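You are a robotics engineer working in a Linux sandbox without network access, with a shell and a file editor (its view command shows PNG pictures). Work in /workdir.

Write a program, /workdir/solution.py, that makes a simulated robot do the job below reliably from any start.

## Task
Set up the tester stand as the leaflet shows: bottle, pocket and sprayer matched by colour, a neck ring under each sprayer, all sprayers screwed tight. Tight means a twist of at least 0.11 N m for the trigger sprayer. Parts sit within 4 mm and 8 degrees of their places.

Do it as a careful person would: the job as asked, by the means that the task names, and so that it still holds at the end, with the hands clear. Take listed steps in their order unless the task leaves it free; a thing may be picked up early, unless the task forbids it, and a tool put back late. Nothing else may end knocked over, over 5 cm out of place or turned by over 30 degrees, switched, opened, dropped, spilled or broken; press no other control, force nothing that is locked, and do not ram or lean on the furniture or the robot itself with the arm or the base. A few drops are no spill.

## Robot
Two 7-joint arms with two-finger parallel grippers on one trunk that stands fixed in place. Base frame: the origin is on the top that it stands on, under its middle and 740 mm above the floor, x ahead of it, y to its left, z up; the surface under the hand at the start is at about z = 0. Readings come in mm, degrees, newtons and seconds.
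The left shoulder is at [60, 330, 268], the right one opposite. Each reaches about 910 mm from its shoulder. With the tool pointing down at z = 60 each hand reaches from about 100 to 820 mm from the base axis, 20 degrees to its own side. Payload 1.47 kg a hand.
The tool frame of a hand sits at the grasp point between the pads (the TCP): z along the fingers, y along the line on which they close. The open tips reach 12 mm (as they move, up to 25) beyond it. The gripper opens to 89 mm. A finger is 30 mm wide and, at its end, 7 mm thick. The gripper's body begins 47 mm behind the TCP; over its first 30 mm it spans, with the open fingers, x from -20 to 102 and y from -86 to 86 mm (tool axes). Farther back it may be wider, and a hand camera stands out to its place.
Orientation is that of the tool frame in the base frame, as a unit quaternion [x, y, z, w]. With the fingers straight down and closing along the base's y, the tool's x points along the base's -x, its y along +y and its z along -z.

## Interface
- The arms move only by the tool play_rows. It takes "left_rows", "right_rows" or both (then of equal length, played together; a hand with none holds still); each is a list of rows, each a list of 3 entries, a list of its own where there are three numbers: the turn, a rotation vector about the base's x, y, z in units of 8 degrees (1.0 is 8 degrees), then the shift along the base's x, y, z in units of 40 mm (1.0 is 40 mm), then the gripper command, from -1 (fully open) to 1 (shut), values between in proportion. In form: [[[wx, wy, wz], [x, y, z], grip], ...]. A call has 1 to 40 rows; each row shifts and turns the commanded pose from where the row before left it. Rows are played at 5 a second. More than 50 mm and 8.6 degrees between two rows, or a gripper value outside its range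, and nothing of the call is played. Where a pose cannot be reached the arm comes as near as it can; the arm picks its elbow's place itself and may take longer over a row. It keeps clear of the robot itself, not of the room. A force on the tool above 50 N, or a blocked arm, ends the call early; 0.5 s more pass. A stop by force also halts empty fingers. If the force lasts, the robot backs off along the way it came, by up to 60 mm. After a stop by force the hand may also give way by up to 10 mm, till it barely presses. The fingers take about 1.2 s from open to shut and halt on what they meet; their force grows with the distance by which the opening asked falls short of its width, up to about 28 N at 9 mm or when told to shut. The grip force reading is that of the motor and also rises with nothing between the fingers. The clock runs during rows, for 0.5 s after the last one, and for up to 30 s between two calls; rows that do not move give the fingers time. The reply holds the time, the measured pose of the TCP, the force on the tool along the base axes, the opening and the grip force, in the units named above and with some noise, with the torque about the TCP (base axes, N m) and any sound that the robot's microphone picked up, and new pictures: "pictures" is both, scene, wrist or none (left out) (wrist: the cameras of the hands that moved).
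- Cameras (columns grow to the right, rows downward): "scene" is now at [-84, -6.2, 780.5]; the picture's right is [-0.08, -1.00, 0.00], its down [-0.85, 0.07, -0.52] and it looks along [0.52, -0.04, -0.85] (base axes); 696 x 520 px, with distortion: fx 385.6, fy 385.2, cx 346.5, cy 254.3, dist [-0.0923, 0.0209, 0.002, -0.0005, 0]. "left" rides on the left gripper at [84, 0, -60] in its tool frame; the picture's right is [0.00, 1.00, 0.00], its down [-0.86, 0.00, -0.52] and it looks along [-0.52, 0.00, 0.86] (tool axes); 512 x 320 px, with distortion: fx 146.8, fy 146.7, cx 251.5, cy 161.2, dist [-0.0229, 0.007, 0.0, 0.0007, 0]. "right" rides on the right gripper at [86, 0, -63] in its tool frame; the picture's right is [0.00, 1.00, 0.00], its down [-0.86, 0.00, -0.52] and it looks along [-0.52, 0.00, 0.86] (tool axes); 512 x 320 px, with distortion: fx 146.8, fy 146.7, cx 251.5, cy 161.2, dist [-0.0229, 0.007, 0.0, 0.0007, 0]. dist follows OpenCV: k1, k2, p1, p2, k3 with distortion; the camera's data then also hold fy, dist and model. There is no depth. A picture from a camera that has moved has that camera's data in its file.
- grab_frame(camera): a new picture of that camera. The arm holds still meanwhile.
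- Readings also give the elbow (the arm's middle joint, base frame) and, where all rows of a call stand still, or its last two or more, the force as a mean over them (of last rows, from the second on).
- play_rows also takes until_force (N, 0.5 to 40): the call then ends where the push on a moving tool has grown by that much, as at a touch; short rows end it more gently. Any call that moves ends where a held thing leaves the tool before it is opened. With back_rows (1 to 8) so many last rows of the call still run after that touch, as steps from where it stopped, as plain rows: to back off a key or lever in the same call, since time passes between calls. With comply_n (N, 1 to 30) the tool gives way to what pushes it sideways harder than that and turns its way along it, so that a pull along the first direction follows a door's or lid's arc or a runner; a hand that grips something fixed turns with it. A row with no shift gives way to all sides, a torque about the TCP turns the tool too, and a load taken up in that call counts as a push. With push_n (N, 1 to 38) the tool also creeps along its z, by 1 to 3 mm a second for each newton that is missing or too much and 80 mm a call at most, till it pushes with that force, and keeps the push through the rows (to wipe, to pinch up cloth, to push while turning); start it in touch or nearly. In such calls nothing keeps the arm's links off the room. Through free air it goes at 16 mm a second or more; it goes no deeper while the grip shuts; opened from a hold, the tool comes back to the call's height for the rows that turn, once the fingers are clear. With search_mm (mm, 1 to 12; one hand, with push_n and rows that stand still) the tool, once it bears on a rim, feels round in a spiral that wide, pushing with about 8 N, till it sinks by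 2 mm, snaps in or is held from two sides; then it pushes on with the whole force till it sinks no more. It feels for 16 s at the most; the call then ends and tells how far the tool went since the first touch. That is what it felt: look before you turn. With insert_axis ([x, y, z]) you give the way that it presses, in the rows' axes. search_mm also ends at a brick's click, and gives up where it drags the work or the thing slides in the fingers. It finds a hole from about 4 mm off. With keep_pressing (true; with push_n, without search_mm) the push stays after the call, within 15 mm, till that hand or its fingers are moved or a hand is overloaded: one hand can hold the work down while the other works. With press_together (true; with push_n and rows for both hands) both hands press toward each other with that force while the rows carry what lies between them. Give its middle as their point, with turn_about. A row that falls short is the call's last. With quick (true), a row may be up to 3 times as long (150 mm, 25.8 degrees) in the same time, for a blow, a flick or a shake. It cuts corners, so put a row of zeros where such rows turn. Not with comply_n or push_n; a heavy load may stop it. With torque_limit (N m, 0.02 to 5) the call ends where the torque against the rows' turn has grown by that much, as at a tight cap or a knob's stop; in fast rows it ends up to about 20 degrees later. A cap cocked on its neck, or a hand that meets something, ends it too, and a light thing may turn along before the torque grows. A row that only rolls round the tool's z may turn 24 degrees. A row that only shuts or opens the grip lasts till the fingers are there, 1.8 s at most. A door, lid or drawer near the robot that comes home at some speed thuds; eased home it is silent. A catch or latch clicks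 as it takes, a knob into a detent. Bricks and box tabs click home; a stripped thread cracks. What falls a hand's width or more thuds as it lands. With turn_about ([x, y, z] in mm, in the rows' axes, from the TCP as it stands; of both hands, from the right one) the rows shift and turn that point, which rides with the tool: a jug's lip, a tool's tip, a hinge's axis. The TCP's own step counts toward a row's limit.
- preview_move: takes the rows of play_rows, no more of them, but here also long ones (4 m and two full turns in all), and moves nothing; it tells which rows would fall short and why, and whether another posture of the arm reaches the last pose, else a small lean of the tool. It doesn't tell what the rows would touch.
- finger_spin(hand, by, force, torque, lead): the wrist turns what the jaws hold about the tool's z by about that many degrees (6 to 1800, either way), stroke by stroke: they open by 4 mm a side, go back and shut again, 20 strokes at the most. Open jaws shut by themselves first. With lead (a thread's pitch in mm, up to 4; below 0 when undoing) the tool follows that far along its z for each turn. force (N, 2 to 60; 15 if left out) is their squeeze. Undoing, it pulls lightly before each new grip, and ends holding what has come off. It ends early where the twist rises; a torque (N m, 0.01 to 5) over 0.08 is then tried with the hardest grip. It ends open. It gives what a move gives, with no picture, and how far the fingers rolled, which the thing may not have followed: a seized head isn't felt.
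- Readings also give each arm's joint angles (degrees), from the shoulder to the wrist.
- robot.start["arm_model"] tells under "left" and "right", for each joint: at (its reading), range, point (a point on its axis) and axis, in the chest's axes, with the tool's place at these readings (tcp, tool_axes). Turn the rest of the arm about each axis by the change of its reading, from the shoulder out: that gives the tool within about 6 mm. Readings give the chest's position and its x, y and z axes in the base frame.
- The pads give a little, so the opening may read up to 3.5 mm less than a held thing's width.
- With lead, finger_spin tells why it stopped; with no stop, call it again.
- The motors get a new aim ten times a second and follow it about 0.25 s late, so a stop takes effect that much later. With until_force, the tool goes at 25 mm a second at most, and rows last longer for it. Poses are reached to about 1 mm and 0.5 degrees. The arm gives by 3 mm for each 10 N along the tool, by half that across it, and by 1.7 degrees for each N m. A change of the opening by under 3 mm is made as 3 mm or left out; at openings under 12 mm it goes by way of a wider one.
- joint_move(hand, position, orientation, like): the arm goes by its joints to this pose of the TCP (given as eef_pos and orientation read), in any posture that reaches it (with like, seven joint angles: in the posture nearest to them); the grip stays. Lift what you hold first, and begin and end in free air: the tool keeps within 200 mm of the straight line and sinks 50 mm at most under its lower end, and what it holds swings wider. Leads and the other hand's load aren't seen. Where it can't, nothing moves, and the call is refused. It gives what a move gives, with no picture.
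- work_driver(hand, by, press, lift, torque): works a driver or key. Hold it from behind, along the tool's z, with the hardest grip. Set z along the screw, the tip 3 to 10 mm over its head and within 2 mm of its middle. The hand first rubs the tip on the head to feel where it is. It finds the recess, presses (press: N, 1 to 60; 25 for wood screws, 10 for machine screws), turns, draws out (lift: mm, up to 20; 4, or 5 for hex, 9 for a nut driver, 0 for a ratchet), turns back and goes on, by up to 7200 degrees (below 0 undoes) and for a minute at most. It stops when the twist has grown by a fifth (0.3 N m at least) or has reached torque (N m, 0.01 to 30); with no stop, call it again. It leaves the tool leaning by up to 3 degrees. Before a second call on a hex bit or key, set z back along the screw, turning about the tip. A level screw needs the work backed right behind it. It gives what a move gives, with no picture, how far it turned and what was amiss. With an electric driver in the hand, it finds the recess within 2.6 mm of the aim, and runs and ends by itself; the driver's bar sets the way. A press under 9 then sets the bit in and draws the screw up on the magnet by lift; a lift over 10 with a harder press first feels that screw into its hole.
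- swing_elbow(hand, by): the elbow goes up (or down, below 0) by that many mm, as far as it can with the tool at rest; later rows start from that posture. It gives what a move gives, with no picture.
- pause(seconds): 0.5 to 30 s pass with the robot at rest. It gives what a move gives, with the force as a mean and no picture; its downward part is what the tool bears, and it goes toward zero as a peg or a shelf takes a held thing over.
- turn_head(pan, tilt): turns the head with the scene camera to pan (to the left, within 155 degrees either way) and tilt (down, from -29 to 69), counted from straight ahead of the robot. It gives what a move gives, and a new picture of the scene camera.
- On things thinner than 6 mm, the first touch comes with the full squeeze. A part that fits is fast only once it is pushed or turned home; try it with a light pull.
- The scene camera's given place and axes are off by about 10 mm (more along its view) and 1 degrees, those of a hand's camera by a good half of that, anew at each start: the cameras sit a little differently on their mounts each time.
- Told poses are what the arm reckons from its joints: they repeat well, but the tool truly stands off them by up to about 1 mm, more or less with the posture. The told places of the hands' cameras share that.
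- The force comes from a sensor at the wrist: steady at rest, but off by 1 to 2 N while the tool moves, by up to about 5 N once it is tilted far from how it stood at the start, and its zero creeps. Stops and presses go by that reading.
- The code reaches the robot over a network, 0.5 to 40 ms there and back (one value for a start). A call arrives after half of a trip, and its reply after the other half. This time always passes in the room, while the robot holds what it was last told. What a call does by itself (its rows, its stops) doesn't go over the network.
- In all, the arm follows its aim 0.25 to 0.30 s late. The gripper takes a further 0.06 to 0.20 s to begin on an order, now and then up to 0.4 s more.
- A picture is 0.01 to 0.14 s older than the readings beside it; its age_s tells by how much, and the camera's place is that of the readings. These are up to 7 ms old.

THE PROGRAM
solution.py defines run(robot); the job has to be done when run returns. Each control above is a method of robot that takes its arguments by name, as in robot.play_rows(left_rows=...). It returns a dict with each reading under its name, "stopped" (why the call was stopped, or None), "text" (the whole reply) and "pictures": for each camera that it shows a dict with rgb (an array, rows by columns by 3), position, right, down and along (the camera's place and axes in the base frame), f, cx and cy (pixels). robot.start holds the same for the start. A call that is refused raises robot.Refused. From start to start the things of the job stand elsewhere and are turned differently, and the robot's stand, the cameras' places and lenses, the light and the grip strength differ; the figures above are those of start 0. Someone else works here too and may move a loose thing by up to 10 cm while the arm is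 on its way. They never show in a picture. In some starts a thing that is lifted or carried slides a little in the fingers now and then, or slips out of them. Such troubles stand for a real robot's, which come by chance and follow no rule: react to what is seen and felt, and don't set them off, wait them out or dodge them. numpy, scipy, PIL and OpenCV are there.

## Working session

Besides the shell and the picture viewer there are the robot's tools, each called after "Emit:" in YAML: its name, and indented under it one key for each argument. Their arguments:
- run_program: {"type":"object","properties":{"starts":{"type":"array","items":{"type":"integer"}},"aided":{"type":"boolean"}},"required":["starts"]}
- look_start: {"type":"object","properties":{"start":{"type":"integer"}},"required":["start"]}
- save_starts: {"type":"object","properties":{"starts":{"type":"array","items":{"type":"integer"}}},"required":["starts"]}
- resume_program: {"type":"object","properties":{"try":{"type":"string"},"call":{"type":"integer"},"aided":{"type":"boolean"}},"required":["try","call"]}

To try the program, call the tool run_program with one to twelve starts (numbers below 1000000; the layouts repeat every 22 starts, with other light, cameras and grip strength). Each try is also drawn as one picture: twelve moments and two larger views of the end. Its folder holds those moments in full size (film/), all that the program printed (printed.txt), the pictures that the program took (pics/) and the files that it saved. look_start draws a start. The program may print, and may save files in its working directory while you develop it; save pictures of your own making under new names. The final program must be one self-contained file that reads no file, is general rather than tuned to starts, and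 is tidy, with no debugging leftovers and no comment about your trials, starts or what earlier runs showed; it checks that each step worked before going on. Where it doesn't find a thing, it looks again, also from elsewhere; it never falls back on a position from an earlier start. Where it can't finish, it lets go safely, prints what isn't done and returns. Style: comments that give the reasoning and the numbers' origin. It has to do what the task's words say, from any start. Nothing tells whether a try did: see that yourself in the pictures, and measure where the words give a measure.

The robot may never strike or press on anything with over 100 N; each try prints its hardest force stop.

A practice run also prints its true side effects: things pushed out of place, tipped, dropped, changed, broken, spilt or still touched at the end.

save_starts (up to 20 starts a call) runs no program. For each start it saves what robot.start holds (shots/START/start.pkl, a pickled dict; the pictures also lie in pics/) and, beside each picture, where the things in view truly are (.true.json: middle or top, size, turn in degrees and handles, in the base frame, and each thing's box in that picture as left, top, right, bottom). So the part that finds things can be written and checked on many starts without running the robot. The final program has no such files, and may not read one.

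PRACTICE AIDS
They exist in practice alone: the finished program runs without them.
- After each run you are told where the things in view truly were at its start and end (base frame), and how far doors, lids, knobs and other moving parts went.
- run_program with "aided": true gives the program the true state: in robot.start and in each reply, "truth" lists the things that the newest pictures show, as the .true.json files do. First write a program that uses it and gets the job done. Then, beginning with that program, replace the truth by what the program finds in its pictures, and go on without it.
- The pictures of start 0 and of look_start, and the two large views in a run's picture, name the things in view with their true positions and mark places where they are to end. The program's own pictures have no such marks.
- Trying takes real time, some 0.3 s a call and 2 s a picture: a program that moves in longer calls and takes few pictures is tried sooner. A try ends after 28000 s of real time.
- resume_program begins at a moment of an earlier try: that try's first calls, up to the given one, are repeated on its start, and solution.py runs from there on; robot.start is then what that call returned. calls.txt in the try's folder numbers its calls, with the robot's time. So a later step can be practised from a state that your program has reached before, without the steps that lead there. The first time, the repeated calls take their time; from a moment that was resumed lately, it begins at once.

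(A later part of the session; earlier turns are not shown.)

```bash
cd /workdir/dev; cat s7_bench.py s9_job.py
```

```text
from s6_search import *  #DEV

# ---------------------------------------------------------------- what the robot knows of the table

# How each kind can lie: which direction of its own is up, and after how much yaw it looks the same again.
USUAL_RESTS = {'stand': [(Z, 360)], 'leaflet': [(Z, 360)], 'rack': [(Z, 180)], 'bottle': [(Z, 180)],
               'ring': [(Z, 1)], 'sprayer': [((0, 1, -0.04), 360), ((0, -1, -0.04), 360)],
               'post': [(X, 180)], 'sign': [(Z, 180)]}
FALLEN_RESTS = {'bottle': [(X, 360), (Y, 360)], 'ring': [(-Z, 1), ((1, 0, -0.17), 360)],
                'sign': [((1, 0, -0.16), 360)]}
# A thing that is there has over half of its outline on edges; a wrong guess has up to about 0.4.
THERE, GONE = 0.45, 0.3
# The pads fix a held thing along their closing line; it can slide across them and swing between them.
IN_HAND, ACROSS_HAND = (1, 0.3, 1, 0.3, 1, 0.5), (2, 0.7, 2, 3, 3, 2)
SLIDES = [np.zeros(6)] + [np.eye(6)[axis] * amount for axis, amounts in (
    (2, (3, 6, 9, 13)), (4, (4, -4, 9, -9, 15, -15, 24, -24)), (0, (4, -4, 8, -8))) for amount in amounts]
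# High views for the left hand, mirrored for the right: the spot from the stand's middle, azimuth and pitch.
SURVEY = (((0, 330), -90, 80), ((-40, 200), 180, 80), ((-20, 330), 90, 75), ((0, 0), 90, 70), ((0, 0), -90, 70))


def other(hand):
    return HANDS[1 - HANDS.index(hand)]


def play_of(thing):
    return STANDING if lean(thing.pose) < 1 or thing.kind == 'post' else LYING


def around(point, reach):
    return tuple((max(low, middle - reach), min(high, middle + reach)) for middle, (low, high) in zip(point, TABLE))


class Bench:
    """The things as last seen, the looking that finds them and the moves that keep clear of them."""

    def __init__(self, robot):
        self.robot = robot
        self.stand, self.rack = Thing('stand', stand_shape()), Thing('rack', rack_shape())
        self.leaflet = Thing('leaflet', leaflet_shape())
        self.bottles = {colour: Thing('bottle', bottle_shape(colour), colour=colour) for colour in COLOURS}
        self.sprayers = {colour: Thing('sprayer', sprayer_shape(colour), colour=colour) for colour in COLOURS}
        self.rings = [Thing('ring', ring_shape()) for _ in COLOURS]
        self.post, self.sign = Thing('post', post_shape()), Thing('sign', sign_shape())
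        # In the order of the search: what is found is masked, so the large and the coloured come first.
        self.things = [self.stand, self.leaflet, self.rack, *reversed(self.bottles.values()), *self.rings,
                       self.post, *reversed(self.sprayers.values()), self.sign]
        self.fixed = {self.stand, self.rack, self.leaflet}      # with what has been put in its place
        self.grips = {}         # for each hand that holds something: the thing and its pose in the tool frame
        self.last_seen = {}
        DEBUG.bench = self  #DEV

    def known(self, *without):
        for hand, (thing, grip) in self.grips.items():
            thing.pose = self.robot.pose(hand) @ grip
        return [thing for thing in self.things if thing.pose is not None and thing not in without]

    def forget(self, thing):
        self.last_seen[thing], thing.pose = thing.middle(), None
        self.fixed.discard(thing)

    def hands_for(self, point):
        return sorted(HANDS, key=lambda hand: np.linalg.norm(self.robot.arms[hand].foot - point))

    # ------------------------------------------------------------ moving

    def load(self, hand):
        return self.grips[hand][0].put(self.grips[hand][1]) if hand in self.grips else None

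    def parked_parts(self, hand):
        arm = self.robot.arms[hand]
        return [MAST, *arm.parts(arm.parked, arm.tool(arm.parked), WIDE)]

    def space(self, hand, *without, arm_parts=None):
        """The room for a hand. The other arm counts as parked unless it holds something."""
        if arm_parts is None:
            arm_parts = self.robot.parts(other(hand)) if other(hand) in self.grips else self.parked_parts(other(hand))
        return Space(self.robot.arms[hand], self.known(*without, *self.grips.get(hand, ())[:1]) + arm_parts)

    def route(self, hand, goal, space=None):
        space = space or self.space(hand)
        return space.route(self.robot.joints(hand), goal, self.robot.opening(hand), self.load(hand))

    def park(self, hand):
        arm = self.robot.arms[hand]
        if apart(self.robot.pose(hand), arm.tool(arm.parked)) > 20:
            way = self.route(hand, arm.tool(arm.parked), self.space(hand, arm_parts=self.robot.parts(other(hand))))
            if way is None:
                raise Trouble(f'the {hand} arm has no free way aside')
            self.robot.travel(hand, way)

    def travel(self, hand, way, exact=False):
        if way is None:
            raise Trouble(f'the {hand} hand has no free way to where it is needed')
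        if other(hand) not in self.grips:
            self.park(other(hand))
        self.robot.travel(hand, way, exact)

    def view_from(self, hand, spot, distance, azimuth, pitch, floor=OVERHEAD):
        """A picture from about there, with all of the hand above floor; None if the arm cannot get there."""
        space, inward = self.space(hand), unit((self.robot.arms[hand].foot - spot) * (1, 1, 0))
        for nearer, swung in ((0, 0), (0, 25), (0, -25), (70, 0), (-70, 0), (140, 0), (140, 30), (140, -30)):
            pose = viewpoint(spot + nearer * inward, distance, azimuth + swung, pitch)
            pose = raised(pose, max(floor - moved(pose, carried_points(WIDE, None, 10.0))[:, 2].min(), 0))
            way = self.route(hand, pose, space)
            if way:
                self.travel(hand, way)
                return [self.robot.view(hand)]
        return []

    # ------------------------------------------------------------ finding

    def settle(self, thing, pose, views):
        """The thing fitted from pose on to the six views that show most of it, and how well it matches."""
        guess, others = thing.put(pose), self.known(thing)
        views = sorted(views, key=lambda view: -len(view.outline(guess, others)[0]))[:6]
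        fit(views, [guess], others, play_of(guess), (5, 4, 3, 2, 1.5))
        # Two things cannot be in one place.
        shared = np.mean(Space(None, others + [MAST]).tree.query(guess.points(), distance_upper_bound=2)[0] < 2)
        return guess.pose, match(views, guess, others)[0] * (shared < 0.15)

    def choose(self, thing, guesses, views):
        """Gives the thing the best of these poses, if the views bear it out."""
        results = [self.settle(thing, guess, views) for guess in guesses]
        pose, quality = max(results, key=lambda result: result[1])
        DEBUG.log('find', thing.name, thing.put(pose).middle(), f'lean {lean(pose):.0f}', np.array([q for _, q in results]), DEBUG.off(self.robot, thing.put(pose)))  #DEV
        # Much of the rack may be under sprayers that are not yet known.
        thing.pose = pose if quality > (GONE if thing is self.rack else THERE) else None

    def find(self, views, area=TABLE, fallen=False):
        """Searches the views for the things that are missing."""
        for thing in self.things:
            if thing.kind == 'sprayer' and self.rack.pose is not None and thing is self.sprayers[COLOURS[-1]]:
                self.find_racked(views)
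            if thing.pose is None:
                rests = USUAL_RESTS[thing.kind] + FALLEN_RESTS.get(thing.kind, []) * fallen
                # The scan tells the leaflet's yaw poorly, so more of its guesses are tried.
                count = 24 if thing is self.leaflet else 5
                self.choose(thing, scan(views, thing, rests, self.known(), area, count), views)

    def find_racked(self, views):
        holes = [self.rack.pose @ shift(0, y, RACK_TOP) @ turn(Z, yaw) for y in RACK_HOLES for yaw in (0, 180)]
        for sprayer in reversed(self.sprayers.values()):
            if sprayer.pose is None:
                self.choose(sprayer, holes, views)

    def calibrate(self, views, reaches):
        """The stand has sharp edges and a known size, so views of it from several sides tell the cameras' errors."""
        cameras = list({view.camera: None for view in views})
        fit(views, [self.stand], self.known(self.stand), STANDING, reaches, cameras=cameras)

    def survey(self):
        """Looks the table over from above, corrects the cameras and finds what it can."""
        robot = self.robot
        for hand in HANDS:      # over the leaflet, 265 mm tall, which has not been found yet
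            robot.asked[hand] = WIDE
            robot.go(hand, raised(robot.pose(hand), max(380 - robot.pose(hand)[2, 3], 0)))
        for hand in HANDS:
            self.park(hand)
        scene = robot.view('scene')
        rough = scan([scene], self.stand, USUAL_RESTS['stand'], [], TABLE, 1)[0]
        views = [view for hand in HANDS for (x, y), azimuth, pitch in SURVEY for view in self.view_from(
            hand, rough[:3, 3] + (x, y * robot.arms[hand].side, 0), 430, azimuth * robot.arms[hand].side, pitch, 320)]
        self.stand.pose = scan(views, self.stand, USUAL_RESTS['stand'], [], TABLE, 1)[0]
        self.calibrate(views, (10, 8, 6, 4, 3, 2, 1.5))
        if match(views, self.stand, [])[0] < THERE:
            raise Trouble('the stand was not found')
        # The head camera saw the stand at rough; it is turned and shifted so as to see it where it is.
        scene.camera.error = inverse(scene.told) @ self.stand.pose @ inverse(rough) @ scene.told
        fit([scene], [self.stand], [], FIXED, (8, 6, 4, 3, 2, 1.5), cameras=[scene.camera])
        self.find(views + [scene])
        # Only near views tell a camera's shift from its tilt.
        for hand in reversed(HANDS):
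            for azimuth, pitch in ((180, 60), (0, 75)):
                views += self.view_from(hand, self.stand.pose[:3, 3], 230, azimuth, pitch,
                                        90 if len(self.known()) == len(self.things) else OVERHEAD)
        self.calibrate(views, (4, 3, 2, 1.5))
        fit([scene], [self.stand], [], FIXED, cameras=[scene.camera])
        for thing in self.known(self.stand):
            thing.pose = self.settle(thing, thing.pose, views + [scene])[0]
        DEBUG.log('stand', self.stand.pose[:3, 3], heading(self.stand.pose), *[np.r_[c.error[:3, 3], rotvec(c.error) * 10] for c in robot.cameras.values()])  #DEV

    def seek(self, thing):
        """Looks for a missing thing from three sides: where it last was, under the rack, then all over."""
        spots = [self.last_seen[thing]] if thing in self.last_seen else []
        spots += [self.rack.middle()] if self.rack.pose is not None else []
        for spot in spots + [np.array([330.0, y, 0]) for y in (0, -300, 300, -560, 600)]:
            spot, views = np.r_[np.clip(spot[0], 150, 560), spot[1], 20], []
            if thing.pose is None:
                hand = self.hands_for(spot)[0]
                for azimuth in (70, 180, -70):
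                    views += self.view_from(hand, spot, 320, azimuth, 60)
            if views:
                self.find(views, around(spot, 350), fallen=True)
        if thing.pose is None:
            raise Trouble(f'the {thing.name} was not found')

    def refresh(self, view, target):
        """Brings the loose things in a new picture up to date; tells whether all were where they had been."""
        lost = []
        for thing in self.known(*self.fixed, *(held for held, _ in self.grips.values())):
            seen, others = thing.put(thing.pose), self.known(thing)
            if thing is target or match([view], thing, others)[1] > 80:
                fit([view], [seen], others, np.minimum(play_of(thing), (5, 5, 0.7, 1.5, 1.5, 5)), (5, 4, 3, 2, 1.5))
                quality = match([view], seen, others)[0]
                DEBUG.log('  see', thing.name, seen.middle() - thing.middle(), quality, DEBUG.off(self.robot, seen)) if thing is target or quality < 0.4 else 0  #DEV
                if quality < (THERE if thing is target else GONE):
                    lost.append(thing)
                elif thing is target:
                    thing.pose = seen.pose
        for thing in lost:
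            self.forget(thing)
        if lost:
            self.find([view], around(target.middle() if target.pose is not None else self.last_seen[target], 250))
        return not lost

    def measure(self, hand, view, play):
        """Finds how the held thing sits in the fingers, where it may have slid or swung."""
        thing, grip = self.grips[hand]
        tool, others, results = self.robot.pose(hand), self.known(thing), []
        for slide in SLIDES:
            seen = thing.put(tool @ twist(slide) @ grip)
            fit([view], [seen], others, play, (3, 2, 1.5, 1.5), frame=tool @ shift(z=10))
            # Its weight draws it out along the fingers; any other slide has to be much plainer to be believed.
            doubt = 0.02 if slide[2] else 0.14 * any(slide)
            results.append((match([view], seen, others)[0] - doubt, seen.pose))
            if results[-1][0] > 0.58:
                break
        quality, pose = max(results, key=lambda result: result[0])
        DEBUG.log('  held', thing.name, (inverse(tool) @ pose)[:3, 3] - grip[:3, 3], rotvec(inverse(tool) @ pose @ inverse(grip)), quality, len(results), DEBUG.off(self.robot, thing), DEBUG.off(self.robot, thing.put(pose)))  #DEV
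        if quality < GONE:
            raise Trouble(f'the {thing.name} is not to be seen in the {hand} hand')
        self.grips[hand] = thing, inverse(tool) @ pose
from s8_hands import *  #DEV

# ---------------------------------------------------------------- the job

THREAD, PITCH = 1080.0, 3.0     # three turns from where the thread takes, so the nozzle ends as it began
TIGHT = 0.18            # N m: well over the 0.11 asked for; the seal gives about 0.22 before the hard stop
THREADED = MOUTH - 4    # the height of a sprayer's collar on its bottle where the thread takes
AHEAD = 5.0             # tight comes this many degrees before the three turns are full
HALF_TURNS = [turn(Z, yaw) for yaw in (0, 180)]
ALIKE = {'bottle': HALF_TURNS, 'sign': HALF_TURNS, 'ring': [turn(Z, yaw) for yaw in range(0, 360, 15)],
         'post': [turn(Z, yaw) @ turn(X, flip) for yaw in range(0, 360, 90) for flip in (0, 180)],
         'sprayer': [np.eye(4)]}
SEATED = (1.5, 1.5, 0.3, 0.5, 0.5, 2)       # how far a thing that is in place may be from where it is thought
ATTEMPTS = 6


class Job:
    def __init__(self, controls):
        controls = DEBUG.wrap(controls)  #DEV
        self.robot = Robot(controls)
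        self.bench = Bench(self.robot)
        self.hands = Hands(self.bench)
        self.screwed = {}       # how far each sprayer on a bottle has been turned
        DEBUG.restore(self)  #DEV

    # ------------------------------------------------------------ putting a thing in its place

    def line_up(self, hand, host, seat):
        """Brings the held thing over its seat on host; gives the tool's pose for the seat itself.

        Both are measured in one picture, so that most of the camera's error drops out.
        """
        bench, robot = self.bench, self.robot
        thing, seen = bench.grips[hand][0], host.put(host.pose)
        height = ENTRY[thing.kind] + HOVER
        for _ in range(3):
            bench.travel(hand, bench.route(hand, raised(seen.pose @ seat, height) @ inverse(bench.grips[hand][1])))
            view = robot.view(hand)
            bench.measure(hand, view, IN_HAND)
            seen.pose = host.pose
            fit([view], [seen], bench.known(host), SEATED)
            miss = offset(thing, thing.pose, raised(seen.pose @ seat, height))
            DEBUG.log('  line up', host.name, seen.middle() - host.middle(), match([view], seen, bench.known(host))[0], 'miss', miss, DEBUG.off(robot, seen))  #DEV
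            if miss < 4:
                break
        return seen.pose @ seat @ inverse(bench.grips[hand][1])

    def lower(self, hand, tool, force=5):
        """Goes down till it touches, at most 4 mm past tool; tells how far short of tool it ended."""
        robot = self.robot
        robot.touch(hand, raised(tool, -4), force)
        DEBUG.log('  lowered', (robot.pose(hand) - tool)[:3, 3], robot.force(hand))  #DEV
        return (robot.pose(hand) - tool)[2, 3]

    def feel_in(self, hand, tool, rim, enough):
        """Lowers the held thing over a rim, that high over its seat, till it is less than enough short of tool.

        Where it lands on the rim, the torque at the wrist tells on which side. A ring, collar or socket is
        then moved toward that side, a bottle or post away from it. It is lifted for that, as it would
        drag a loose bottle or post along.
        """
        robot, (thing, grip) = self.robot, self.bench.grips[hand]
        step = {'bottle': -1.6, 'post': -1.0}.get(thing.kind, 1.0)
        for _ in range(12):
            robot.go(hand, raised(tool, rim + 4), exact=True)
            free = robot.wrench(hand)
            rim = self.lower(hand, tool)
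            if rim < enough:
                return
            landed = robot.pose(hand)
            robot.play(hand, leg(landed, raised(landed, -5.5)), rest=0)     # the arm's give makes some 10 N of that
            force, torque = robot.wrench(hand) - free
            points = moved(robot.pose(hand) @ grip, thing.shape.corners) - robot.pose(hand)[:3, 3]
            axis = (robot.pose(hand) @ grip - robot.pose(hand))[:3, 3]
            depth = axis[2] if thing.kind == 'sprayer' else points[:, 2].min()
            side = ((depth * force + 1000 * np.cross(Z, torque)) / max(force[2], 1) - axis) * (1, 1, 0)
            DEBUG.log('  pressed', (robot.pose(hand) - tool)[:3, 3], force, torque, 'side', side)  #DEV
            if force[2] > 2:
                tool = shift(*unit(side) * step) @ at((*landed[:2, 3], tool[2, 3]), tool)
                robot.go(hand, raised(landed, 2))
        raise Trouble(f'the {thing.name} does not go in')

    def put(self, things, host, seat):
        """Puts one of things on its seat, which is given in the host's frame."""
        bench, robot, kind = self.bench, self.robot, things[0].kind
        hand, goal = self.hands.fetch(things, [host.pose @ seat @ alike for alike in ALIKE[kind]])
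        DEBUG.tag = 'place'  #DEV
        tool, thing = self.line_up(hand, host, inverse(host.pose) @ goal), bench.grips[hand][0]
        if kind == 'sprayer':       # first the tube goes into the mouth, then the collar over the neck
            robot.go(hand, raised(tool, ENTRY[kind] + 6), exact=True)
            if self.lower(hand, raised(tool, 20), 3) > 0:
                robot.go(hand, raised(tool, ENTRY[kind] + HOVER))
                raise Trouble("the tube missed the bottle's mouth")
            self.feel_in(hand, tool, MOUTH - THREADED + 1, 2.2)
            bench.known()
            del bench.grips[hand]
            self.screwed[thing] = 0.0
        else:
            # A thing that has slid in the fingers is seated that much sooner.
            self.feel_in(hand, tool, ENTRY[kind] + 2, 10)
            self.hands.let_go(hand)
            self.check(hand, thing, goal)
        bench.fixed.add(thing)

    def check(self, hand, thing, goal):
        bench = self.bench
        DEBUG.tag = 'check'  #DEV
        view, thing.pose = self.robot.view(hand), goal
        fit([view], [thing], bench.known(thing), SEATED)
        quality = match([view], thing, bench.known(thing))[0]
        DEBUG.log('placed', thing.name, thing.middle() - thing.put(goal).middle(), rotvec(thing.pose @ inverse(goal)), quality, DEBUG.off(self.robot, thing), 't', self.robot.reading['time'])  #DEV
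        if quality < GONE:
            bench.forget(thing)
            raise Trouble(f'the {thing.name} is not in its place')

    # ------------------------------------------------------------ screwing

    def swivel(self, hand, sprayer, angle, **options):
        """Turns the gripped sprayer clockwise about its own axis; tells why it was stopped, if it was."""
        robot, axis = self.robot, shift(*sprayer.pose[:3, 3])
        start, count = robot.pose(hand), math.ceil(abs(angle) / 8)
        poses = [axis @ turn(Z, -angle * (k + 1) / count) @ inverse(axis) @ start for k in range(count)]
        stopped = robot.play(hand, poses, **options)
        turned = heading(start) - heading(robot.pose(hand))
        turned = turned % 360 if stopped and abs(wrap(turned)) > 20 else angle + wrap(turned - angle)
        self.screwed[sprayer] += turned
        sprayer.pose = axis @ shift(z=-PITCH * turned / 360) @ turn(Z, -turned) @ inverse(axis) @ sprayer.pose
        return stopped

    def regrip(self, hand, sprayer):
        """Lets go of the head and takes it again half a turn back; it is oblong, so less will not do."""
        robot, shut = self.robot, self.robot.asked[hand]
        tool = sprayer.pose @ grasps_of('sprayer')[0].pose
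        tool = max((tool, tool @ turn(Z, 180)), key=lambda pose: -pose[:3, 0] @ robot.pose(hand)[:3, 0])
        robot.open_to(hand, 50)
        clear = raised(robot.pose(hand), 34)
        robot.play(hand, leg(robot.pose(hand), clear) + [clear @ turn(Z, -20 * k) for k in range(1, 10)], rest=0)
        robot.go(hand, raised(tool, 34))
        robot.go(hand, tool, exact=True)
        robot.open_to(hand, shut)

    def screw(self, sprayer, bottle):
        """Screws the sprayer down in strokes, each as long as the wrist allows."""
        robot = self.robot
        hand = min(HANDS, key=lambda hand: apart(robot.pose(hand), sprayer.pose))
        arm, zero = robot.arms[hand], robot.torque(hand)[2]
        DEBUG.log('  engaged', sprayer.pose[:3, 3] - bottle.pose[:3, 3], heading(sprayer.pose), heading(bottle.pose), zero)  #DEV
        while True:
            tool, left = robot.pose(hand), THREAD - self.screwed[sprayer]
            room = max(angle for angle in range(0, 260, 20) if angle == 0 or arm.track(
                robot.joints(hand), [tool @ turn(Z, part) for part in range(20, angle + 1, 20)]))
            last = left + 15 <= room
            stopped = room and self.swivel(hand, sprayer, left - 35 if last else min(room, left - 60),
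                                           push_n=4, torque_limit=0.15)
            DEBUG.log('  stroke', self.screwed[sprayer], (robot.pose(hand) - sprayer.pose)[:3, 3], robot.force(hand), robot.torque(hand)[2] - zero, robot.joints(hand)[6], robot.opening(hand), (stopped or '')[:60])  #DEV
            if last or stopped:
                break
            self.regrip(hand, sprayer)
        # A stop by torque backs off again, so the end is felt for in small steps.
        twist = 0.0
        while twist < TIGHT and self.screwed[sprayer] < THREAD + 15:
            self.swivel(hand, sprayer, 8 if twist < 0.06 else 3)
            twist = robot.torque(hand)[2] - zero
            DEBUG.log('  tighten', self.screwed[sprayer], twist, heading(sprayer.pose))  #DEV
        if twist < TIGHT:
            raise Trouble(f'the {sprayer.name} did not get tight')
        robot.open_to(hand, 50)
        robot.go(hand, raised(robot.pose(hand), 60))
        self.check(hand, sprayer, sprayer.pose)
        del self.screwed[sprayer]

    # ------------------------------------------------------------ the whole

    def next_step(self):
        """What the leaflet asks for next, as words and as an action; None when all is done."""
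        bench = self.bench
        for colour, bottle in bench.bottles.items():
            if bottle not in bench.fixed:
                return f'the {bottle.name} in its pocket', lambda: self.put([bottle], bench.stand, shift(*SEATS[colour]))
        loose = [ring for ring in bench.rings if ring not in bench.fixed]
        for bottle in reversed(bench.bottles.values()):
            if all(ring in loose or apart(ring.pose, raised(bottle.pose, SHOULDER)) > 20 for ring in bench.rings):
                loose.sort(key=lambda ring: 1e4 if ring.pose is None else apart(ring.pose, bottle.pose))
                return f'a ring on the {bottle.name}', lambda: self.put(loose, bottle, shift(z=SHOULDER))
        for colour, sprayer in bench.sprayers.items():
            bottle = bench.bottles[colour]
            if sprayer in self.screwed:
                return f'the {sprayer.name} screwed tight', lambda: self.screw(sprayer, bottle)
            if sprayer not in bench.fixed:
                # The thread takes wherever it is begun, so the nozzle is set to the front of the stand.
                seat = inverse(bottle.pose) @ at(moved(bottle.pose, Z * THREADED), bench.stand.pose) @ turn(Z, -AHEAD)
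                return f'the {sprayer.name} on its bottle', lambda: self.put([sprayer], bottle, seat)
        if bench.post not in bench.fixed:
            return 'the post in its socket', lambda: self.put([bench.post], bench.stand,
                                                              shift(z=SOCKET_FLOOR + POST_LENGTH / 2))
        if bench.sign not in bench.fixed:
            post = bench.post
            post.pose = min((post.pose @ alike for alike in ALIKE['post']),
                            key=lambda pose: np.linalg.norm(pose - bench.stand.pose))
            return 'the sign on the post', lambda: self.put([bench.sign], post, shift(z=POST_LENGTH / 2 - SIGN_DEPTH))
        return None

    def work(self):
        self.bench.survey()
        failures = collections.Counter()
        while step := self.next_step():
            try:
                step[1]()
            except Trouble as trouble:
                DEBUG.log('TROUBLE', step[0], '-', trouble, 't', self.robot.reading['time'])  #DEV
                DEBUG.tag = 'trouble'; self.robot.view('scene')  #DEV
                failures[step[0]] += 1
                if failures[step[0]] == ATTEMPTS or failures.total() > 3:
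                    raise Trouble(f'{step[0]} and what follows: {trouble}') from None
                self.hands.recover()
        for hand in HANDS:
            self.bench.park(hand)


def run(robot):
    try:
        Job(robot).work()
    except Trouble as trouble:
        print('Not done:', trouble)
```

```bash
cd /workdir/dev; cat s8_hands.py dv.py lg.sh t7.py t8.py
```

```text
from s7_bench import *  #DEV

# ---------------------------------------------------------------- picking up and handing over

# The tool's pose in the thing's frame, and whether the thing can be put in its place with this grasp.
Grasp = collections.namedtuple('Grasp', 'pose width cost placing')
Pick = collections.namedtuple('Pick', 'hand grasp opening')
BACK = shift(z=-80)     # from here the hand camera has the grasp point in the middle of its picture
# How far each kind goes down from where it first meets its place.
ENTRY = {'bottle': POCKET_DEPTH, 'ring': MOUTH - SHOULDER, 'sprayer': TUBE + 3, 'post': SOCKET_DEPTH,
         'sign': SIGN_DEPTH}
HOVER = 12.0


def grasps_at(tips, approach, closing, width, yaws=(0,), tilts=(0,), cost=0.0, placing=False):
    """Grasps with the fingertips at tips, turned about the thing's z, and tilted both ways about the closing line.

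    Tilted, the leading corner of a finger (30 mm wide) keeps that depth and moves toward the middle.
    """
    grasps = []
    for yaw, tilt, side in itertools.product(yaws, {*tilts, *np.negative(tilts)}, (1, -1)):
        axes, slope = np.eye(4), math.sin(math.radians(tilt))
        axes[:3, :3] = np.c_[np.cross(closing, approach) * side, closing * side, approach]
        pose = turn(Z, yaw) @ at(tips, axes) @ shift(12 * slope, 0, -15 * abs(slope)) @ turn(Y, tilt)
        grasps.append(Grasp(pose @ shift(z=-tip_depth(width)), width, cost + abs(tilt) / 15, placing))
    return grasps


@functools.cache
def grasps_of(kind):
    """Tilted grasps reach under the rack, and near an arm's foot, where its elbow cannot fold enough."""
    half_round, both_sides = range(0, 180, 15), (0, 180)
    if kind == 'bottle':        # by the neck; by the body if it has fallen over
        return (grasps_at(Z * (SHOULDER + 3), -Z, Y, 24, half_round, (0, 20, 35), placing=True)
                + grasps_at((12, 0, 55), X, Y, 63.4, both_sides, (0, 25, 45))
                + grasps_at((0, 12, 55), Y, X, 42, both_sides, (0, 25, 45)))
    if kind == 'ring':          # upright, upside down and on its side
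        return (grasps_at(Z * 3, -Z, Y, 39.5, half_round, (0, 15, 28), placing=True)
                + grasps_at(Z * 3, -Z, Y, 39.5, half_round, (45, 60))
                + grasps_at(Z * 15, Z, Y, 40.7, half_round, (0, 28, 50))
                + grasps_at((8, 0, 6), X, Y, 40, range(0, 360, 15)))
    if kind == 'sprayer':
        # With the camera at the nozzle's end, the trigger would hide the tube.
        grasps = [grasp for grasp in grasps_at(Z * 29, -Z, Y, 26, placing=True) if grasp.pose[0, 0] > 0]
        for z, yaw, beyond in itertools.product((-30, -55, -80), (0, 25, -25, 45, -45), (12, 7)):
            grasps += grasps_at((0, beyond, z), Y, X, 4.2, (yaw, yaw + 180), (0, 20, 40, 60),
                                abs(yaw) / 12 + abs(z + 45) / 50 + 6 / beyond)
        for side in (1, -1):    # by the head, only to draw it out to where the tube can be reached
            grasps += grasps_at((-8.4, 9 * side, 41), Y * side, X, 76, tilts=(0, 20, 40, 60), cost=6)
            grasps += grasps_at((19, 9 * side, 27), Y * side, Z, 53.5, tilts=(0, 20, 40), cost=7)
        return grasps
    if kind == 'post':
        grasps = [grasp for end in (1, -1) for grasp in grasps_at(Z * 92 * end, -Z * end, Y, 16, (0, 90), placing=True)]
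        for z in (0, 35, -35, 70, -70):
            grasps += grasps_at((5, 0, z), X, Y, 16, range(0, 360, 90), (0, 25, 45), abs(z) / 40)
        return grasps
    return (grasps_at(Z * 57, -Z, X, 4.6, tilts=(0, 20, 40, 55), placing=True)
            + grasps_at((7, 0, 12), X, Y, 24.7, both_sides, (0, 20, 40)))


def points_down(tool, within):
    return lean(tool) > 180 - within


def strain(joints):
    """Grows as the last joint nears its limit, the elbow folds up or straightens, or the wrist straightens."""
    return ((joints[6] / 130) ** 2 + max(joints[3] - 152, 0) / 6 + max(55 - joints[3], 0) / 15
            + max(25 - abs(joints[5]), 0) / 10)


class Hands:
    """Gets a thing into a hand that can put it in its place."""

    def __init__(self, bench):
        self.bench, self.robot = bench, bench.robot
        self.grasp = self.rest = None       # how the thing in hand was gripped, and how it lay before
        DEBUG.hands = self  #DEV

    # ------------------------------------------------------------ planning

    def picks(self, hand, thing):
        """The ways in which a hand can pick the thing up, best first."""
        arm, space, ranked = self.robot.arms[hand], self.bench.space(hand, thing), []
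        for grasp in grasps_of(thing.kind):
            tool = thing.pose @ grasp.pose
            if not points_down(tool, 68) or (carried_points(grasp.width, None, 4.0) @ tool[2, :3]).min() + tool[2, 3] < 2.3:
                continue
            joints = arm.posture(tool)
            for spare in () if joints is None else (22, 12):
                opening = min(grasp.width + spare, WIDE)
                gap = space.gap(moved(tool, carried_points(opening, None, 4.0)), enough=12)
                if gap > 3.5:
                    ranked.append((grasp.cost + 15 / min(gap, 12) + 20 / spare + strain(joints), Pick(hand, grasp, opening)))
        start, itself, everything = self.robot.joints(hand), Space(arm, [thing]), self.bench.space(hand)
        for _, pick in sorted(ranked, key=lambda entry: entry[0]):
            tool = thing.pose @ pick.grasp.pose
            way = itself.fits(tool, pick.opening, 1.5) and everything.route(start, tool @ BACK, pick.opening)
            if way and space.follow(way.joints, leg(tool @ BACK, tool), pick.opening, 3) is not None:
                yield pick

    def placement(self, hand, thing, grip, goals):
        """Of the poses in which the thing may end, the one that this hand and grip reach most easily. Or None."""
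        arm, options = self.robot.arms[hand], []
        for goal in goals:
            tool = goal @ inverse(grip)
            above = raised(tool, ENTRY[thing.kind] + HOVER)
            joints = arm.posture(above) if points_down(tool, 70) else None
            if joints is not None:
                options.append((strain(joints), joints, leg(above, tool), goal))
        arm_parts = self.bench.parked_parts(other(hand))
        # The fingers go close by the things that carry the place.
        for _, joints, poses, goal in sorted(options, key=lambda option: option[0]):
            hosts = [host for host in self.bench.known() if np.linalg.norm((host.pose - goal)[:2, 3]) < 15]
            if self.bench.space(hand, thing, *hosts, arm_parts=arm_parts).follow(joints, poses, 50, 6) is not None:
                return goal
        return None

    def meetings(self, giver, thing, grip, opening, goals):
        """Ways for the other hand to take the thing over and place it, as (the giver's pose, the taker's pick)."""
        bench, taker, arms = self.bench, other(giver), self.robot.arms
        alone = Space(arms[taker], [Thing('hand', hand_shape(round(opening)), inverse(grip))])
        picks = [Pick(taker, grasp, grasp.width + 24) for grasp in grasps_of(thing.kind) if grasp.placing and not grasp.cost]
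        picks = [pick for pick in picks if alone.fits(pick.grasp.pose, pick.opening, 4, table=False)
                 and self.placement(taker, thing, inverse(pick.grasp.pose), goals) is not None]
        # The farther apart the two hands, the better.
        picks.sort(key=lambda pick: -round(apart(pick.grasp.pose, inverse(grip)), -1))
        space = bench.space(giver, thing)
        for place, pick in itertools.product(MEETING_PLACES, picks[:4]):
            # The two tools make a V, each leaning toward its own side, with the giver's camera uppermost.
            tools = inverse(grip), pick.grasp.pose
            half = math.acos(np.clip(tools[0][:3, 2] @ tools[1][:3, 2], -1, 1)) / 2
            wanted = [(0, -arms[hand].side * math.sin(half), -math.cos(half)) for hand in (giver, taker)]
            square = turn(Rotation.align_vectors(wanted + [Z], [tools[0][:3, 2], tools[1][:3, 2], tools[0][:3, 0]],
                                                 (1, 1, 0.01))[0].as_rotvec(degrees=True))
            for swing in MEETING_SWINGS:
                pose = shift(*place) @ swing @ square @ shift(*-(tools[0] + tools[1])[:3, 3] / 2)
                give, take = (pose @ tool for tool in tools)
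                giving, ready = arms[giver].posture(give), arms[taker].posture(take @ BACK)
                if (giving is None or ready is None or max(strain(giving), strain(ready)) > 2
                        or not space.admits([giving], opening, 20, thing.put(grip))):
                    continue
                room = bench.space(taker, thing, arm_parts=[MAST, *arms[giver].parts(giving, give, opening)])
                if (room.follow(ready, leg(take @ BACK, take), pick.opening, 4) is not None
                        and arms[giver].track(giving, leg(give, give @ BACK))):
                    yield give, pick

    def choose(self, things, goals):
        """The thing and pick that lead to one of goals in the fewest steps."""
        options = []
        for thing in things:
            for hand in self.bench.hands_for(thing.middle()):
                for pick in itertools.islice(self.picks(hand, thing), 8):
                    if pick.grasp.placing and self.placement(hand, thing, inverse(pick.grasp.pose), goals) is not None:
                        return thing, pick
                    options.append((thing, pick))
        for thing, pick in options:
            if lean(thing.pose) > 30 and any(self.meetings(pick.hand, thing, inverse(pick.grasp.pose),
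                                                           pick.grasp.width, goals)):
                return thing, pick
        if not options:
            raise Trouble(f'no hand can get at the {things[0].name}')
        return options[0]

    def way_out(self, hand, thing):
        """Where to go, just off the table, before rising: a sprayer may lie partly under the rack."""
        space, lifted = self.bench.space(hand), raised(self.robot.pose(hand), 10)
        if lean(thing.pose) < 30:
            return lifted
        points, options = carried_points(self.robot.opening(hand), self.bench.load(hand), 4.0), []
        for distance, azimuth in [(0, 0), *itertools.product((40, 80, 130), range(0, 360, 30))]:
            aside = shift(*moved(turn(Z, azimuth), X * distance)) @ lifted
            poses = leg(lifted, aside, 8) + leg(aside, raised(aside, 170), 12)
            if space.arm.track(self.robot.joints(hand), poses[::3]):
                gaps = space.tree.query(np.vstack([moved(pose, points) for pose in poses]), distance_upper_bound=6)[0]
                options.append((np.sum(np.maximum(6 - gaps, 0) ** 2) + distance / 2, aside))
        DEBUG.log('  way out', sorted((round(c), (a - lifted)[:2, 3].round().tolist()) for c, a in options)[:3])  #DEV
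        return min(options, key=lambda option: option[0])[1] if options else lifted

    # ------------------------------------------------------------ doing

    def grip(self, hand, thing, grasp):
        """Goes in from BACK, the last of it by touch, and shuts the fingers."""
        robot, tool = self.robot, thing.pose @ grasp.pose
        robot.go(hand, tool @ shift(z=-42), exact=True)
        if robot.touch(hand, tool, 5) and apart(robot.pose(hand), tool) > 3:
            robot.go(hand, tool @ BACK)
            raise Trouble(f'the {hand} hand touched something on its way to the {thing.name}')
        opening = robot.asked[hand]
        robot.open_to(hand, max(grasp.width - 12, 0))       # 9 mm short of the width gives the full force
        DEBUG.log('  gripped', thing.name, robot.opening(hand), robot.force(hand), (inverse(robot.pose(hand)) @ tool)[:3, 3])  #DEV
        # The pads give by up to 3.5 mm.
        if not max(grasp.width - 5, 0.5) < robot.opening(hand) < grasp.width + 4:
            robot.open_to(hand, opening)
            robot.go(hand, tool @ BACK)
            raise Trouble(f'the {hand} hand did not get hold of the {thing.name}')
        # Shutting, the pads draw the thing to the middle between them and turn it square to them.
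        missed = inverse(robot.pose(hand)) @ tool
        self.grasp = grasp
        self.bench.grips[hand] = thing, twist(np.r_[missed[:3, 3], rotvec(missed)] * (1, 0, 1, 0, 1, 0)) @ inverse(grasp.pose)

    def pick_up(self, things, goals):
        """Picks up one of things and tells with which hand. It looks again on arrival, as things get moved."""
        bench, robot = self.bench, self.robot
        for _ in range(4):
            for thing in things:
                if thing.pose is None:
                    bench.seek(thing)
            thing, (hand, grasp, opening) = self.choose(things, goals)
            DEBUG.tag = 'pick'; DEBUG.log('pick', thing.name, hand, (thing.pose @ grasp.pose)[:3, 3], f'tilt {180 - lean(thing.pose @ grasp.pose):.0f}', opening, grasp.cost)  #DEV
            planned, robot.asked[hand] = thing.pose, opening
            bench.travel(hand, bench.space(hand).route(robot.joints(hand), planned @ grasp.pose @ BACK, opening))
            if (bench.refresh(robot.view(hand), thing) and offset(thing, planned, thing.pose) < 10
                    and bench.space(hand, thing).fits(thing.pose @ grasp.pose, opening, 2)):
                break
        else:
            raise Trouble(f'the {thing.name} was never where it had been seen')
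        self.rest = thing.pose
        self.grip(hand, thing, grasp)
        aside = self.way_out(hand, thing)
        robot.go(hand, raised(robot.pose(hand), 10))
        if apart(robot.pose(hand), aside) > 5 and robot.touch(hand, aside, 8):
            raise Trouble(f'the {thing.name} caught on something')
        if thing.kind == 'sprayer' and lean(thing.pose) < 30:       # its tube hangs in the rack
            robot.go(hand, raised(robot.pose(hand), TUBE + 5))
        return hand

    def let_go(self, hand, spare=20):
        thing, _ = self.bench.grips[hand]
        self.bench.known()
        del self.bench.grips[hand]
        self.robot.open_to(hand, min(self.robot.opening(hand) + spare, WIDE))
        self.robot.go(hand, self.robot.pose(hand) @ shift(z=-60))
        return thing

    def hand_over(self, giver, goals):
        """Tells whether there was a way."""
        bench, robot, taker = self.bench, self.robot, other(giver)
        thing, grip = bench.grips[giver]
        for give, pick in self.meetings(giver, thing, grip, robot.opening(giver), goals):
            way = bench.route(giver, give)
            if way:
                break
        else:
            return False
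        DEBUG.tag = 'over'; DEBUG.log('hand over', thing.name, give[:3, 3], way.joints)  #DEV
        bench.travel(giver, way)
        robot.asked[taker] = pick.opening
        for _ in range(3):
            ready = robot.pose(giver) @ bench.grips[giver][1] @ pick.grasp.pose @ BACK
            bench.travel(taker, bench.space(taker).route(robot.joints(taker), ready, pick.opening))
            bench.measure(giver, robot.view(taker), ACROSS_HAND)
            bench.known()
            if apart(thing.pose @ pick.grasp.pose @ BACK, ready) < 10:
                break
        self.grip(taker, thing, pick.grasp)
        self.let_go(giver)
        bench.park(giver)
        return True

    def set_down(self, hand, near):
        """Puts the held thing on a free spot of the table, lying as it did when it was picked up."""
        bench, robot = self.bench, self.robot
        thing, grip = bench.grips[hand]
        space, rest = bench.space(hand), resting(thing.shape, self.rest[2, :3])
        spots = itertools.product(range(140, 580, 40), range(-520, 560, 40))
        for spot, yaw in itertools.product(sorted(spots, key=lambda spot: math.dist(spot, near)), range(0, 360, 45)):
            pose = shift(*spot) @ turn(Z, yaw) @ rest
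            tool = pose @ inverse(grip)
            way = space.gap(thing.put(pose).points(), enough=50) > 45 and bench.route(hand, raised(tool, 25), space)
            if way:
                DEBUG.log('set down', thing.name, pose[:3, 3])  #DEV
                bench.travel(hand, way)
                robot.touch(hand, tool, 4)
                self.let_go(hand)
                return
        raise Trouble(f'there is no free spot for the {thing.name}')

    def recover(self):
        """After trouble: notes what has left the fingers."""
        bench, robot = self.bench, self.robot
        robot.call('pause', seconds=2)      # for empty fingers to shut and what fell to come to rest
        bench.known()
        for hand in list(bench.grips):
            if robot.opening(hand) < robot.asked[hand] + 1.5:
                DEBUG.log('  dropped', robot.pose(hand)[:3, 3], [(t['centre'], t['tilt']) for t in DEBUG.truth if bench.grips[hand][0].kind in t['name']])  #DEV
                bench.forget(bench.grips.pop(hand)[0])

    def fetch(self, things, goals):
        """Gives the hand that holds one of things, and the pose among goals in which it can put it."""
        bench = self.bench
        for _ in range(5):
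            hand = next(iter(bench.grips), None) or self.pick_up(things, goals)
            goal = self.placement(hand, *bench.grips[hand], goals) if self.grasp.placing else None
            if goal is not None:
                return hand, goal
            if lean(self.rest) < 30 or not self.hand_over(hand, goals):
                self.set_down(hand, (260, 0))       # where both hands reach with ease
        raise Trouble(f'no hand gets the {things[0].name} to its place')


# Hand-overs are made low and in front of the stand if there is room, so that little can fall far.
MEETING_PLACES = [(x, y, z) for z in (230, 320, 410) for x in (260, 350, 440) for y in (0, -110, 110)]
MEETING_SWINGS = [turn(Z, yaw) @ turn(Y, -pitch) @ turn(X, roll)
                  for pitch in (0, 30, -30, 60) for yaw, roll in ((0, 0), (0, 20), (0, -20), (25, 0), (-25, 0))]
# dev helpers for the final modules
from s9_job import *
from s2_shapes import *
import pickle,glob,time,re
np.set_printoptions(precision=1,suppress=True,linewidth=160)
class Ctl:
    class Refused(Exception): pass
def load(run,pat='snap*'):
    st=int(re.search(r'start(\d+)',run).group(1))
    c=Ctl(); c.start=pickle.load(open(f'/workdir/shots/{st%22}/start.pkl','rb')); r=Robot(c); V=[]
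    for f in sorted(glob.glob(f'/workdir/runs/{run}/{pat}')):
        d=pickle.load(open(f,'rb')); r.reading=d['last']; n=f.split('/')[-1][:-4].split('_')
        v=View(d['pic'],r.cameras[n[1]],r.parts(*HANDS)); v.cam=n[1]; v.tag=n[2]; v.n=int(n[0][4:]); v.l=d['last']; V.append(v)
    return r,V
def truth(st):
    import json
    return json.load(open(f'/workdir/shots/{st%22}/pics/000_scene.true.json'))['things']
def tile(v,th,ot=(),size=400,pad=8,whole=False):
    ot=list(ot); o=[v.outline(t,ot+th[:i]+th[i+1:]) for i,t in enumerate(th)]
    uv=np.vstack([a[1] for a in o]); nr=np.vstack([a[2] for a in o]); ex=np.vstack([a[3] for a in o])
    off,w=v.find_edges(uv,nr,ex,1.5) if len(uv) else (np.zeros(0),np.zeros(0))
    box=uv if len(uv)>3 else np.clip(v.project(th[0].points()),0,v.size)
    c=(box.min(0)+box.max(0))/2; h=(box.max(0)-box.min(0)).max()/2+pad; H=size
    if whole: c=v.size/2; h=v.size[0]/2; H=int(size*320/512)
    k=size/2/h*(1 if v.size[0]>600 else -1); m=np.array([size,H])/2
    im=cv2.warpAffine(np.clip(v.image[:,:,::-1]*190,0,255).astype(np.uint8),np.array([[k,0,m[0]-k*c[0]],[0,k,m[1]-k*c[1]]]),(size,H),flags=cv2.INTER_CUBIC)
    for p,g in zip(m+k*(uv-c),(w>0.4)&(np.abs(off)<0.9)): cv2.circle(im,(int(p[0]*16),int(p[1]*16)),12 if abs(k)<3 else 18,(255,0,255) if g else (255,255,0),-1,cv2.LINE_AA,4)
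    cv2.putText(im,f'{getattr(v,"n","")} {th[0].name}',(3,12),0,0.4,(0,0,255),1)
    return im
def sheet(out,ims,cols):
    ims=list(ims)
    while len(ims)%cols: ims.append(np.zeros_like(ims[0]))
    cv2.imwrite(out,np.vstack([np.hstack(ims[i:i+cols]) for i in range(0,len(ims),cols)]))
def err(c): return np.r_[c.error[:3,3],rotvec(c.error)*10]
def state(run,n):
    """bench and view as they were at log number n"""
    f=glob.glob(f'/workdir/runs/{run}/snap{n-1:03d}*')[0]; d=pickle.load(open(f,'rb')); st=int(re.search(r'start(\d+)',run).group(1))
    c=Ctl(); c.start=pickle.load(open(f'/workdir/shots/{st%22}/start.pkl','rb')); r=Robot(c); r.reading=d['last']; b=Bench(r); s=d['state']
    for t,p in zip(b.things,s['poses']): t.pose=p
    for k,e in s['cams'].items(): r.cameras[k].error=e
    b.grips={h:(b.things[i],g) for h,(i,g) in s['grips'].items()}; b.fixed={b.things[i] for i in s['fixed']}
    r.asked={h:r.opening(h) for h in HANDS}
    cam=f.split('/')[-1].split('_')[1]; v=View(d['pic'],r.cameras[cam],r.parts(*HANDS)); v.n=n; v.cam=cam; DEBUG.truth=d['truth']
    return r,b,v
def setjoints(r,h,j,opening=None):
    p=r.arms[h].tool(j); r.reading=dict(r.reading); r.reading[h+'_joint angles']=list(j); r.reading[h+'_eef_pos']=list(p[:3,3]); r.reading[h+'_orientation']=Rotation.from_matrix(p[:3,:3]).as_quat().tolist()
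    if opening is not None: r.reading[h+'_grip_width']=opening
def why(sp,P,op,margin,load=None,tag=''):
    arm=sp.arm
    if P is None: print('  ',tag,'track fails'); return False
    for k,q in enumerate(P):
        if sp.admits([q],op,margin,load): continue
        balls,radii,pose=arm.balls(q),arm.radii,arm.tool(q); column,lower=slice(len(COLUMN)),slice(-len(LOWER_ARM),None)
        hand=moved(pose,carried_points(op,load,4.)); near=np.vstack([np.c_[hand,np.full(len(hand),3.)],np.c_[balls[lower],radii[lower]]])
        g=[sp.gap(balls[i:i+1],radii[i]) for i in range(column.stop,len(balls))]; d,i=sp.tree.query(hand)
        print('  ',tag,f'{k}/{len(P)}',q,'column %.0f arm %.0f (ball %d) hand %.1f at'%((cdist(near[:,:3],balls[column])-near[:,3:]-radii[column]).min(),min(g),np.argmin(g)+column.stop,d.min()),sp.tree.data[i[d.argmin()]],'zmin %.0f xmax %.0f'%(hand[:,2].min(),hand[:,0].max())); return False
    return True
def whyroute(sp,j,goal,op,load=None):
    arm=sp.arm; start=arm.tool(j); print('goal',goal[:3,3],arm.posture(goal),sp.fits(goal,op,3,load))
    hang=max(-(carried_points(op,load,10.)@p[2,:3]).min() for p in (start,goal))
    for height in OVERHEAD+hang+np.array([0,40,80,120,170]):
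        first,last=(p if p[2,3]>=height else arm.drawn_in(raised(p,height-p[2,3])) for p in (start,goal))
        over=arm.posture(last); print(' h %.0f'%height,over,sp.fits(first,op,15,load),sp.fits(last,op,15,load))
        if over is None: continue
        why(sp,arm.track(over,leg(last,goal)),op,3,load,'down'); T=arm.track(j,leg(start,first)); why(sp,T,op,1,load,'up')
        if T: why(sp,np.linspace(T[-1],over,2+int(np.abs((over-T[-1])/SWING_STEP).max())),op,15,load,'swing')
#!/bin/bash
# lg.sh RUN [tail] [grep -v pattern]
grep '^\[' /workdir/runs/$1/log.txt | grep -v -E "${3:-\] find}" | sed -e 's/  */ /g; s/\[ /[/g; s/ \]/]/g' | cut -c1-${W:-170} | tail -${2:-40}
# offline planning check
from dv import *
import sys
for st in map(int,sys.argv[1:]):
    r,V=load(f'012_start{st}','snap000*')
    P,C=pickle.load(open(f'/tmp/bench{st}.pkl','rb'))
    b=Bench(r); H=Hands(b)
    for x,p in zip(b.things,P): x.pose=p
    T=[t for t in V[0].l.get('truth',[])+truth(st) if 'leaf' in t['name']]
    b.leaflet.pose=shift(T[0]['centre'][0],T[0]['centre'][1],0)@turn(Z,T[0]['yaw']+90)@shift(-94) if T else None
    def go(th,goal):
        t=time.time(); goals=[goal@a for a in ALIKE[th[0].kind]]
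        try: x,p=H.choose(th,goals)
        except Trouble as e: print(st,e); th[0].pose=goal; return
        g=inverse(p.grasp.pose); d=p.grasp.placing and H.placement(p.hand,x,g,goals) is not None
        m=None if d or lean(x.pose)<30 else next(H.meetings(p.hand,x,g,p.grasp.width,goals),None)
        if not d or lean(x.pose@p.grasp.pose)<170 or time.time()-t>6: print(st,x.name,p.hand,'tilt %.0f'%(180-lean(x.pose@p.grasp.pose)),p.opening,'z %.0f'%p.grasp.pose[2,3],'direct' if d else 'RELAY' if m is None else ('over',m[0][:3,3],r.arms[p.hand].posture(m[0])),'%.1fs'%(time.time()-t))
        x.pose=goal; b.fixed.add(x)
    S=b.stand.pose
    for c in COLOURS: go([b.bottles[c]],S@shift(*SEATS[c]))
    for c in COLOURS[::-1]: go(sorted([x for x in b.rings if x not in b.fixed],key=lambda x:apart(x.pose,b.bottles[c].pose)),S@shift(*SEATS[c])@shift(z=126))
    for c in COLOURS: go([b.sprayers[c]],S@shift(*SEATS[c])@shift(z=156))
    go([b.post],S@shift(z=133)); go([b.sign],S@shift(z=236))
from dv import *
import sys
def setup(st):
    r,V=load(f'012_start{st}','snap000*')
    P,C=pickle.load(open(f'/tmp/bench{st}.pkl','rb'))
    b=Bench(r); H=Hands(b)
    for x,p in zip(b.things,P): x.pose=p
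    T=[t for t in V[0].l.get('truth',[])+truth(st) if 'leaf' in t['name']]
    b.leaflet.pose=shift(T[0]['centre'][0],T[0]['centre'][1],0)@turn(Z,T[0]['yaw']+90)@shift(-94) if T else None
    return r,b,H
if __name__=='__main__':
  r,b,H=setup(0); arm=r.arms['left']
  for q4 in (160,170,176): print(q4,np.linalg.norm(arm.to_wrist(arm.tool(np.array([0,0,0,q4,0,0,0.])))))
  for st in map(int,sys.argv[1:]):
    r,b,H=setup(st)
    for th in b.things[3:]:
        if th.kind in('post','sprayer','sign'):
            for x in b.things[3:]:
                if x.kind=='ring' or x.kind=='bottle': x.pose=shift(900,0,0)
        if any(any(True for _ in H.picks(h,th)) for h in HANDS): continue
        for h in HANDS:
            arm,space=r.arms[h],b.space(h,th); c=collections.Counter()
            for g in grasps_of(th.kind):
                tool=th.pose@g.pose
                if not points_down(tool,50): continue
                if moved(tool, carried_points(g.width, None, 4.0))[:, 2].min() < 2.3: c['table']+=1; continue
                j=arm.posture(tool)
                if j is None: c['ik']+=1; continue
                if space.gap(moved(tool,carried_points(g.width+12,None,4.0)),enough=12)<3.5: c['gap']+=1; continue
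                if not space.admits([j],g.width+12,3): c['arm']+=1; continue
                if arm.posture(tool@BACK) is None: c['ikback']+=1; continue
                c['route']+=1
            print(st,th.name,th.middle(),h,'dist %.0f'%np.linalg.norm(th.middle()[:2]-arm.foot[:2]),dict(c))
```

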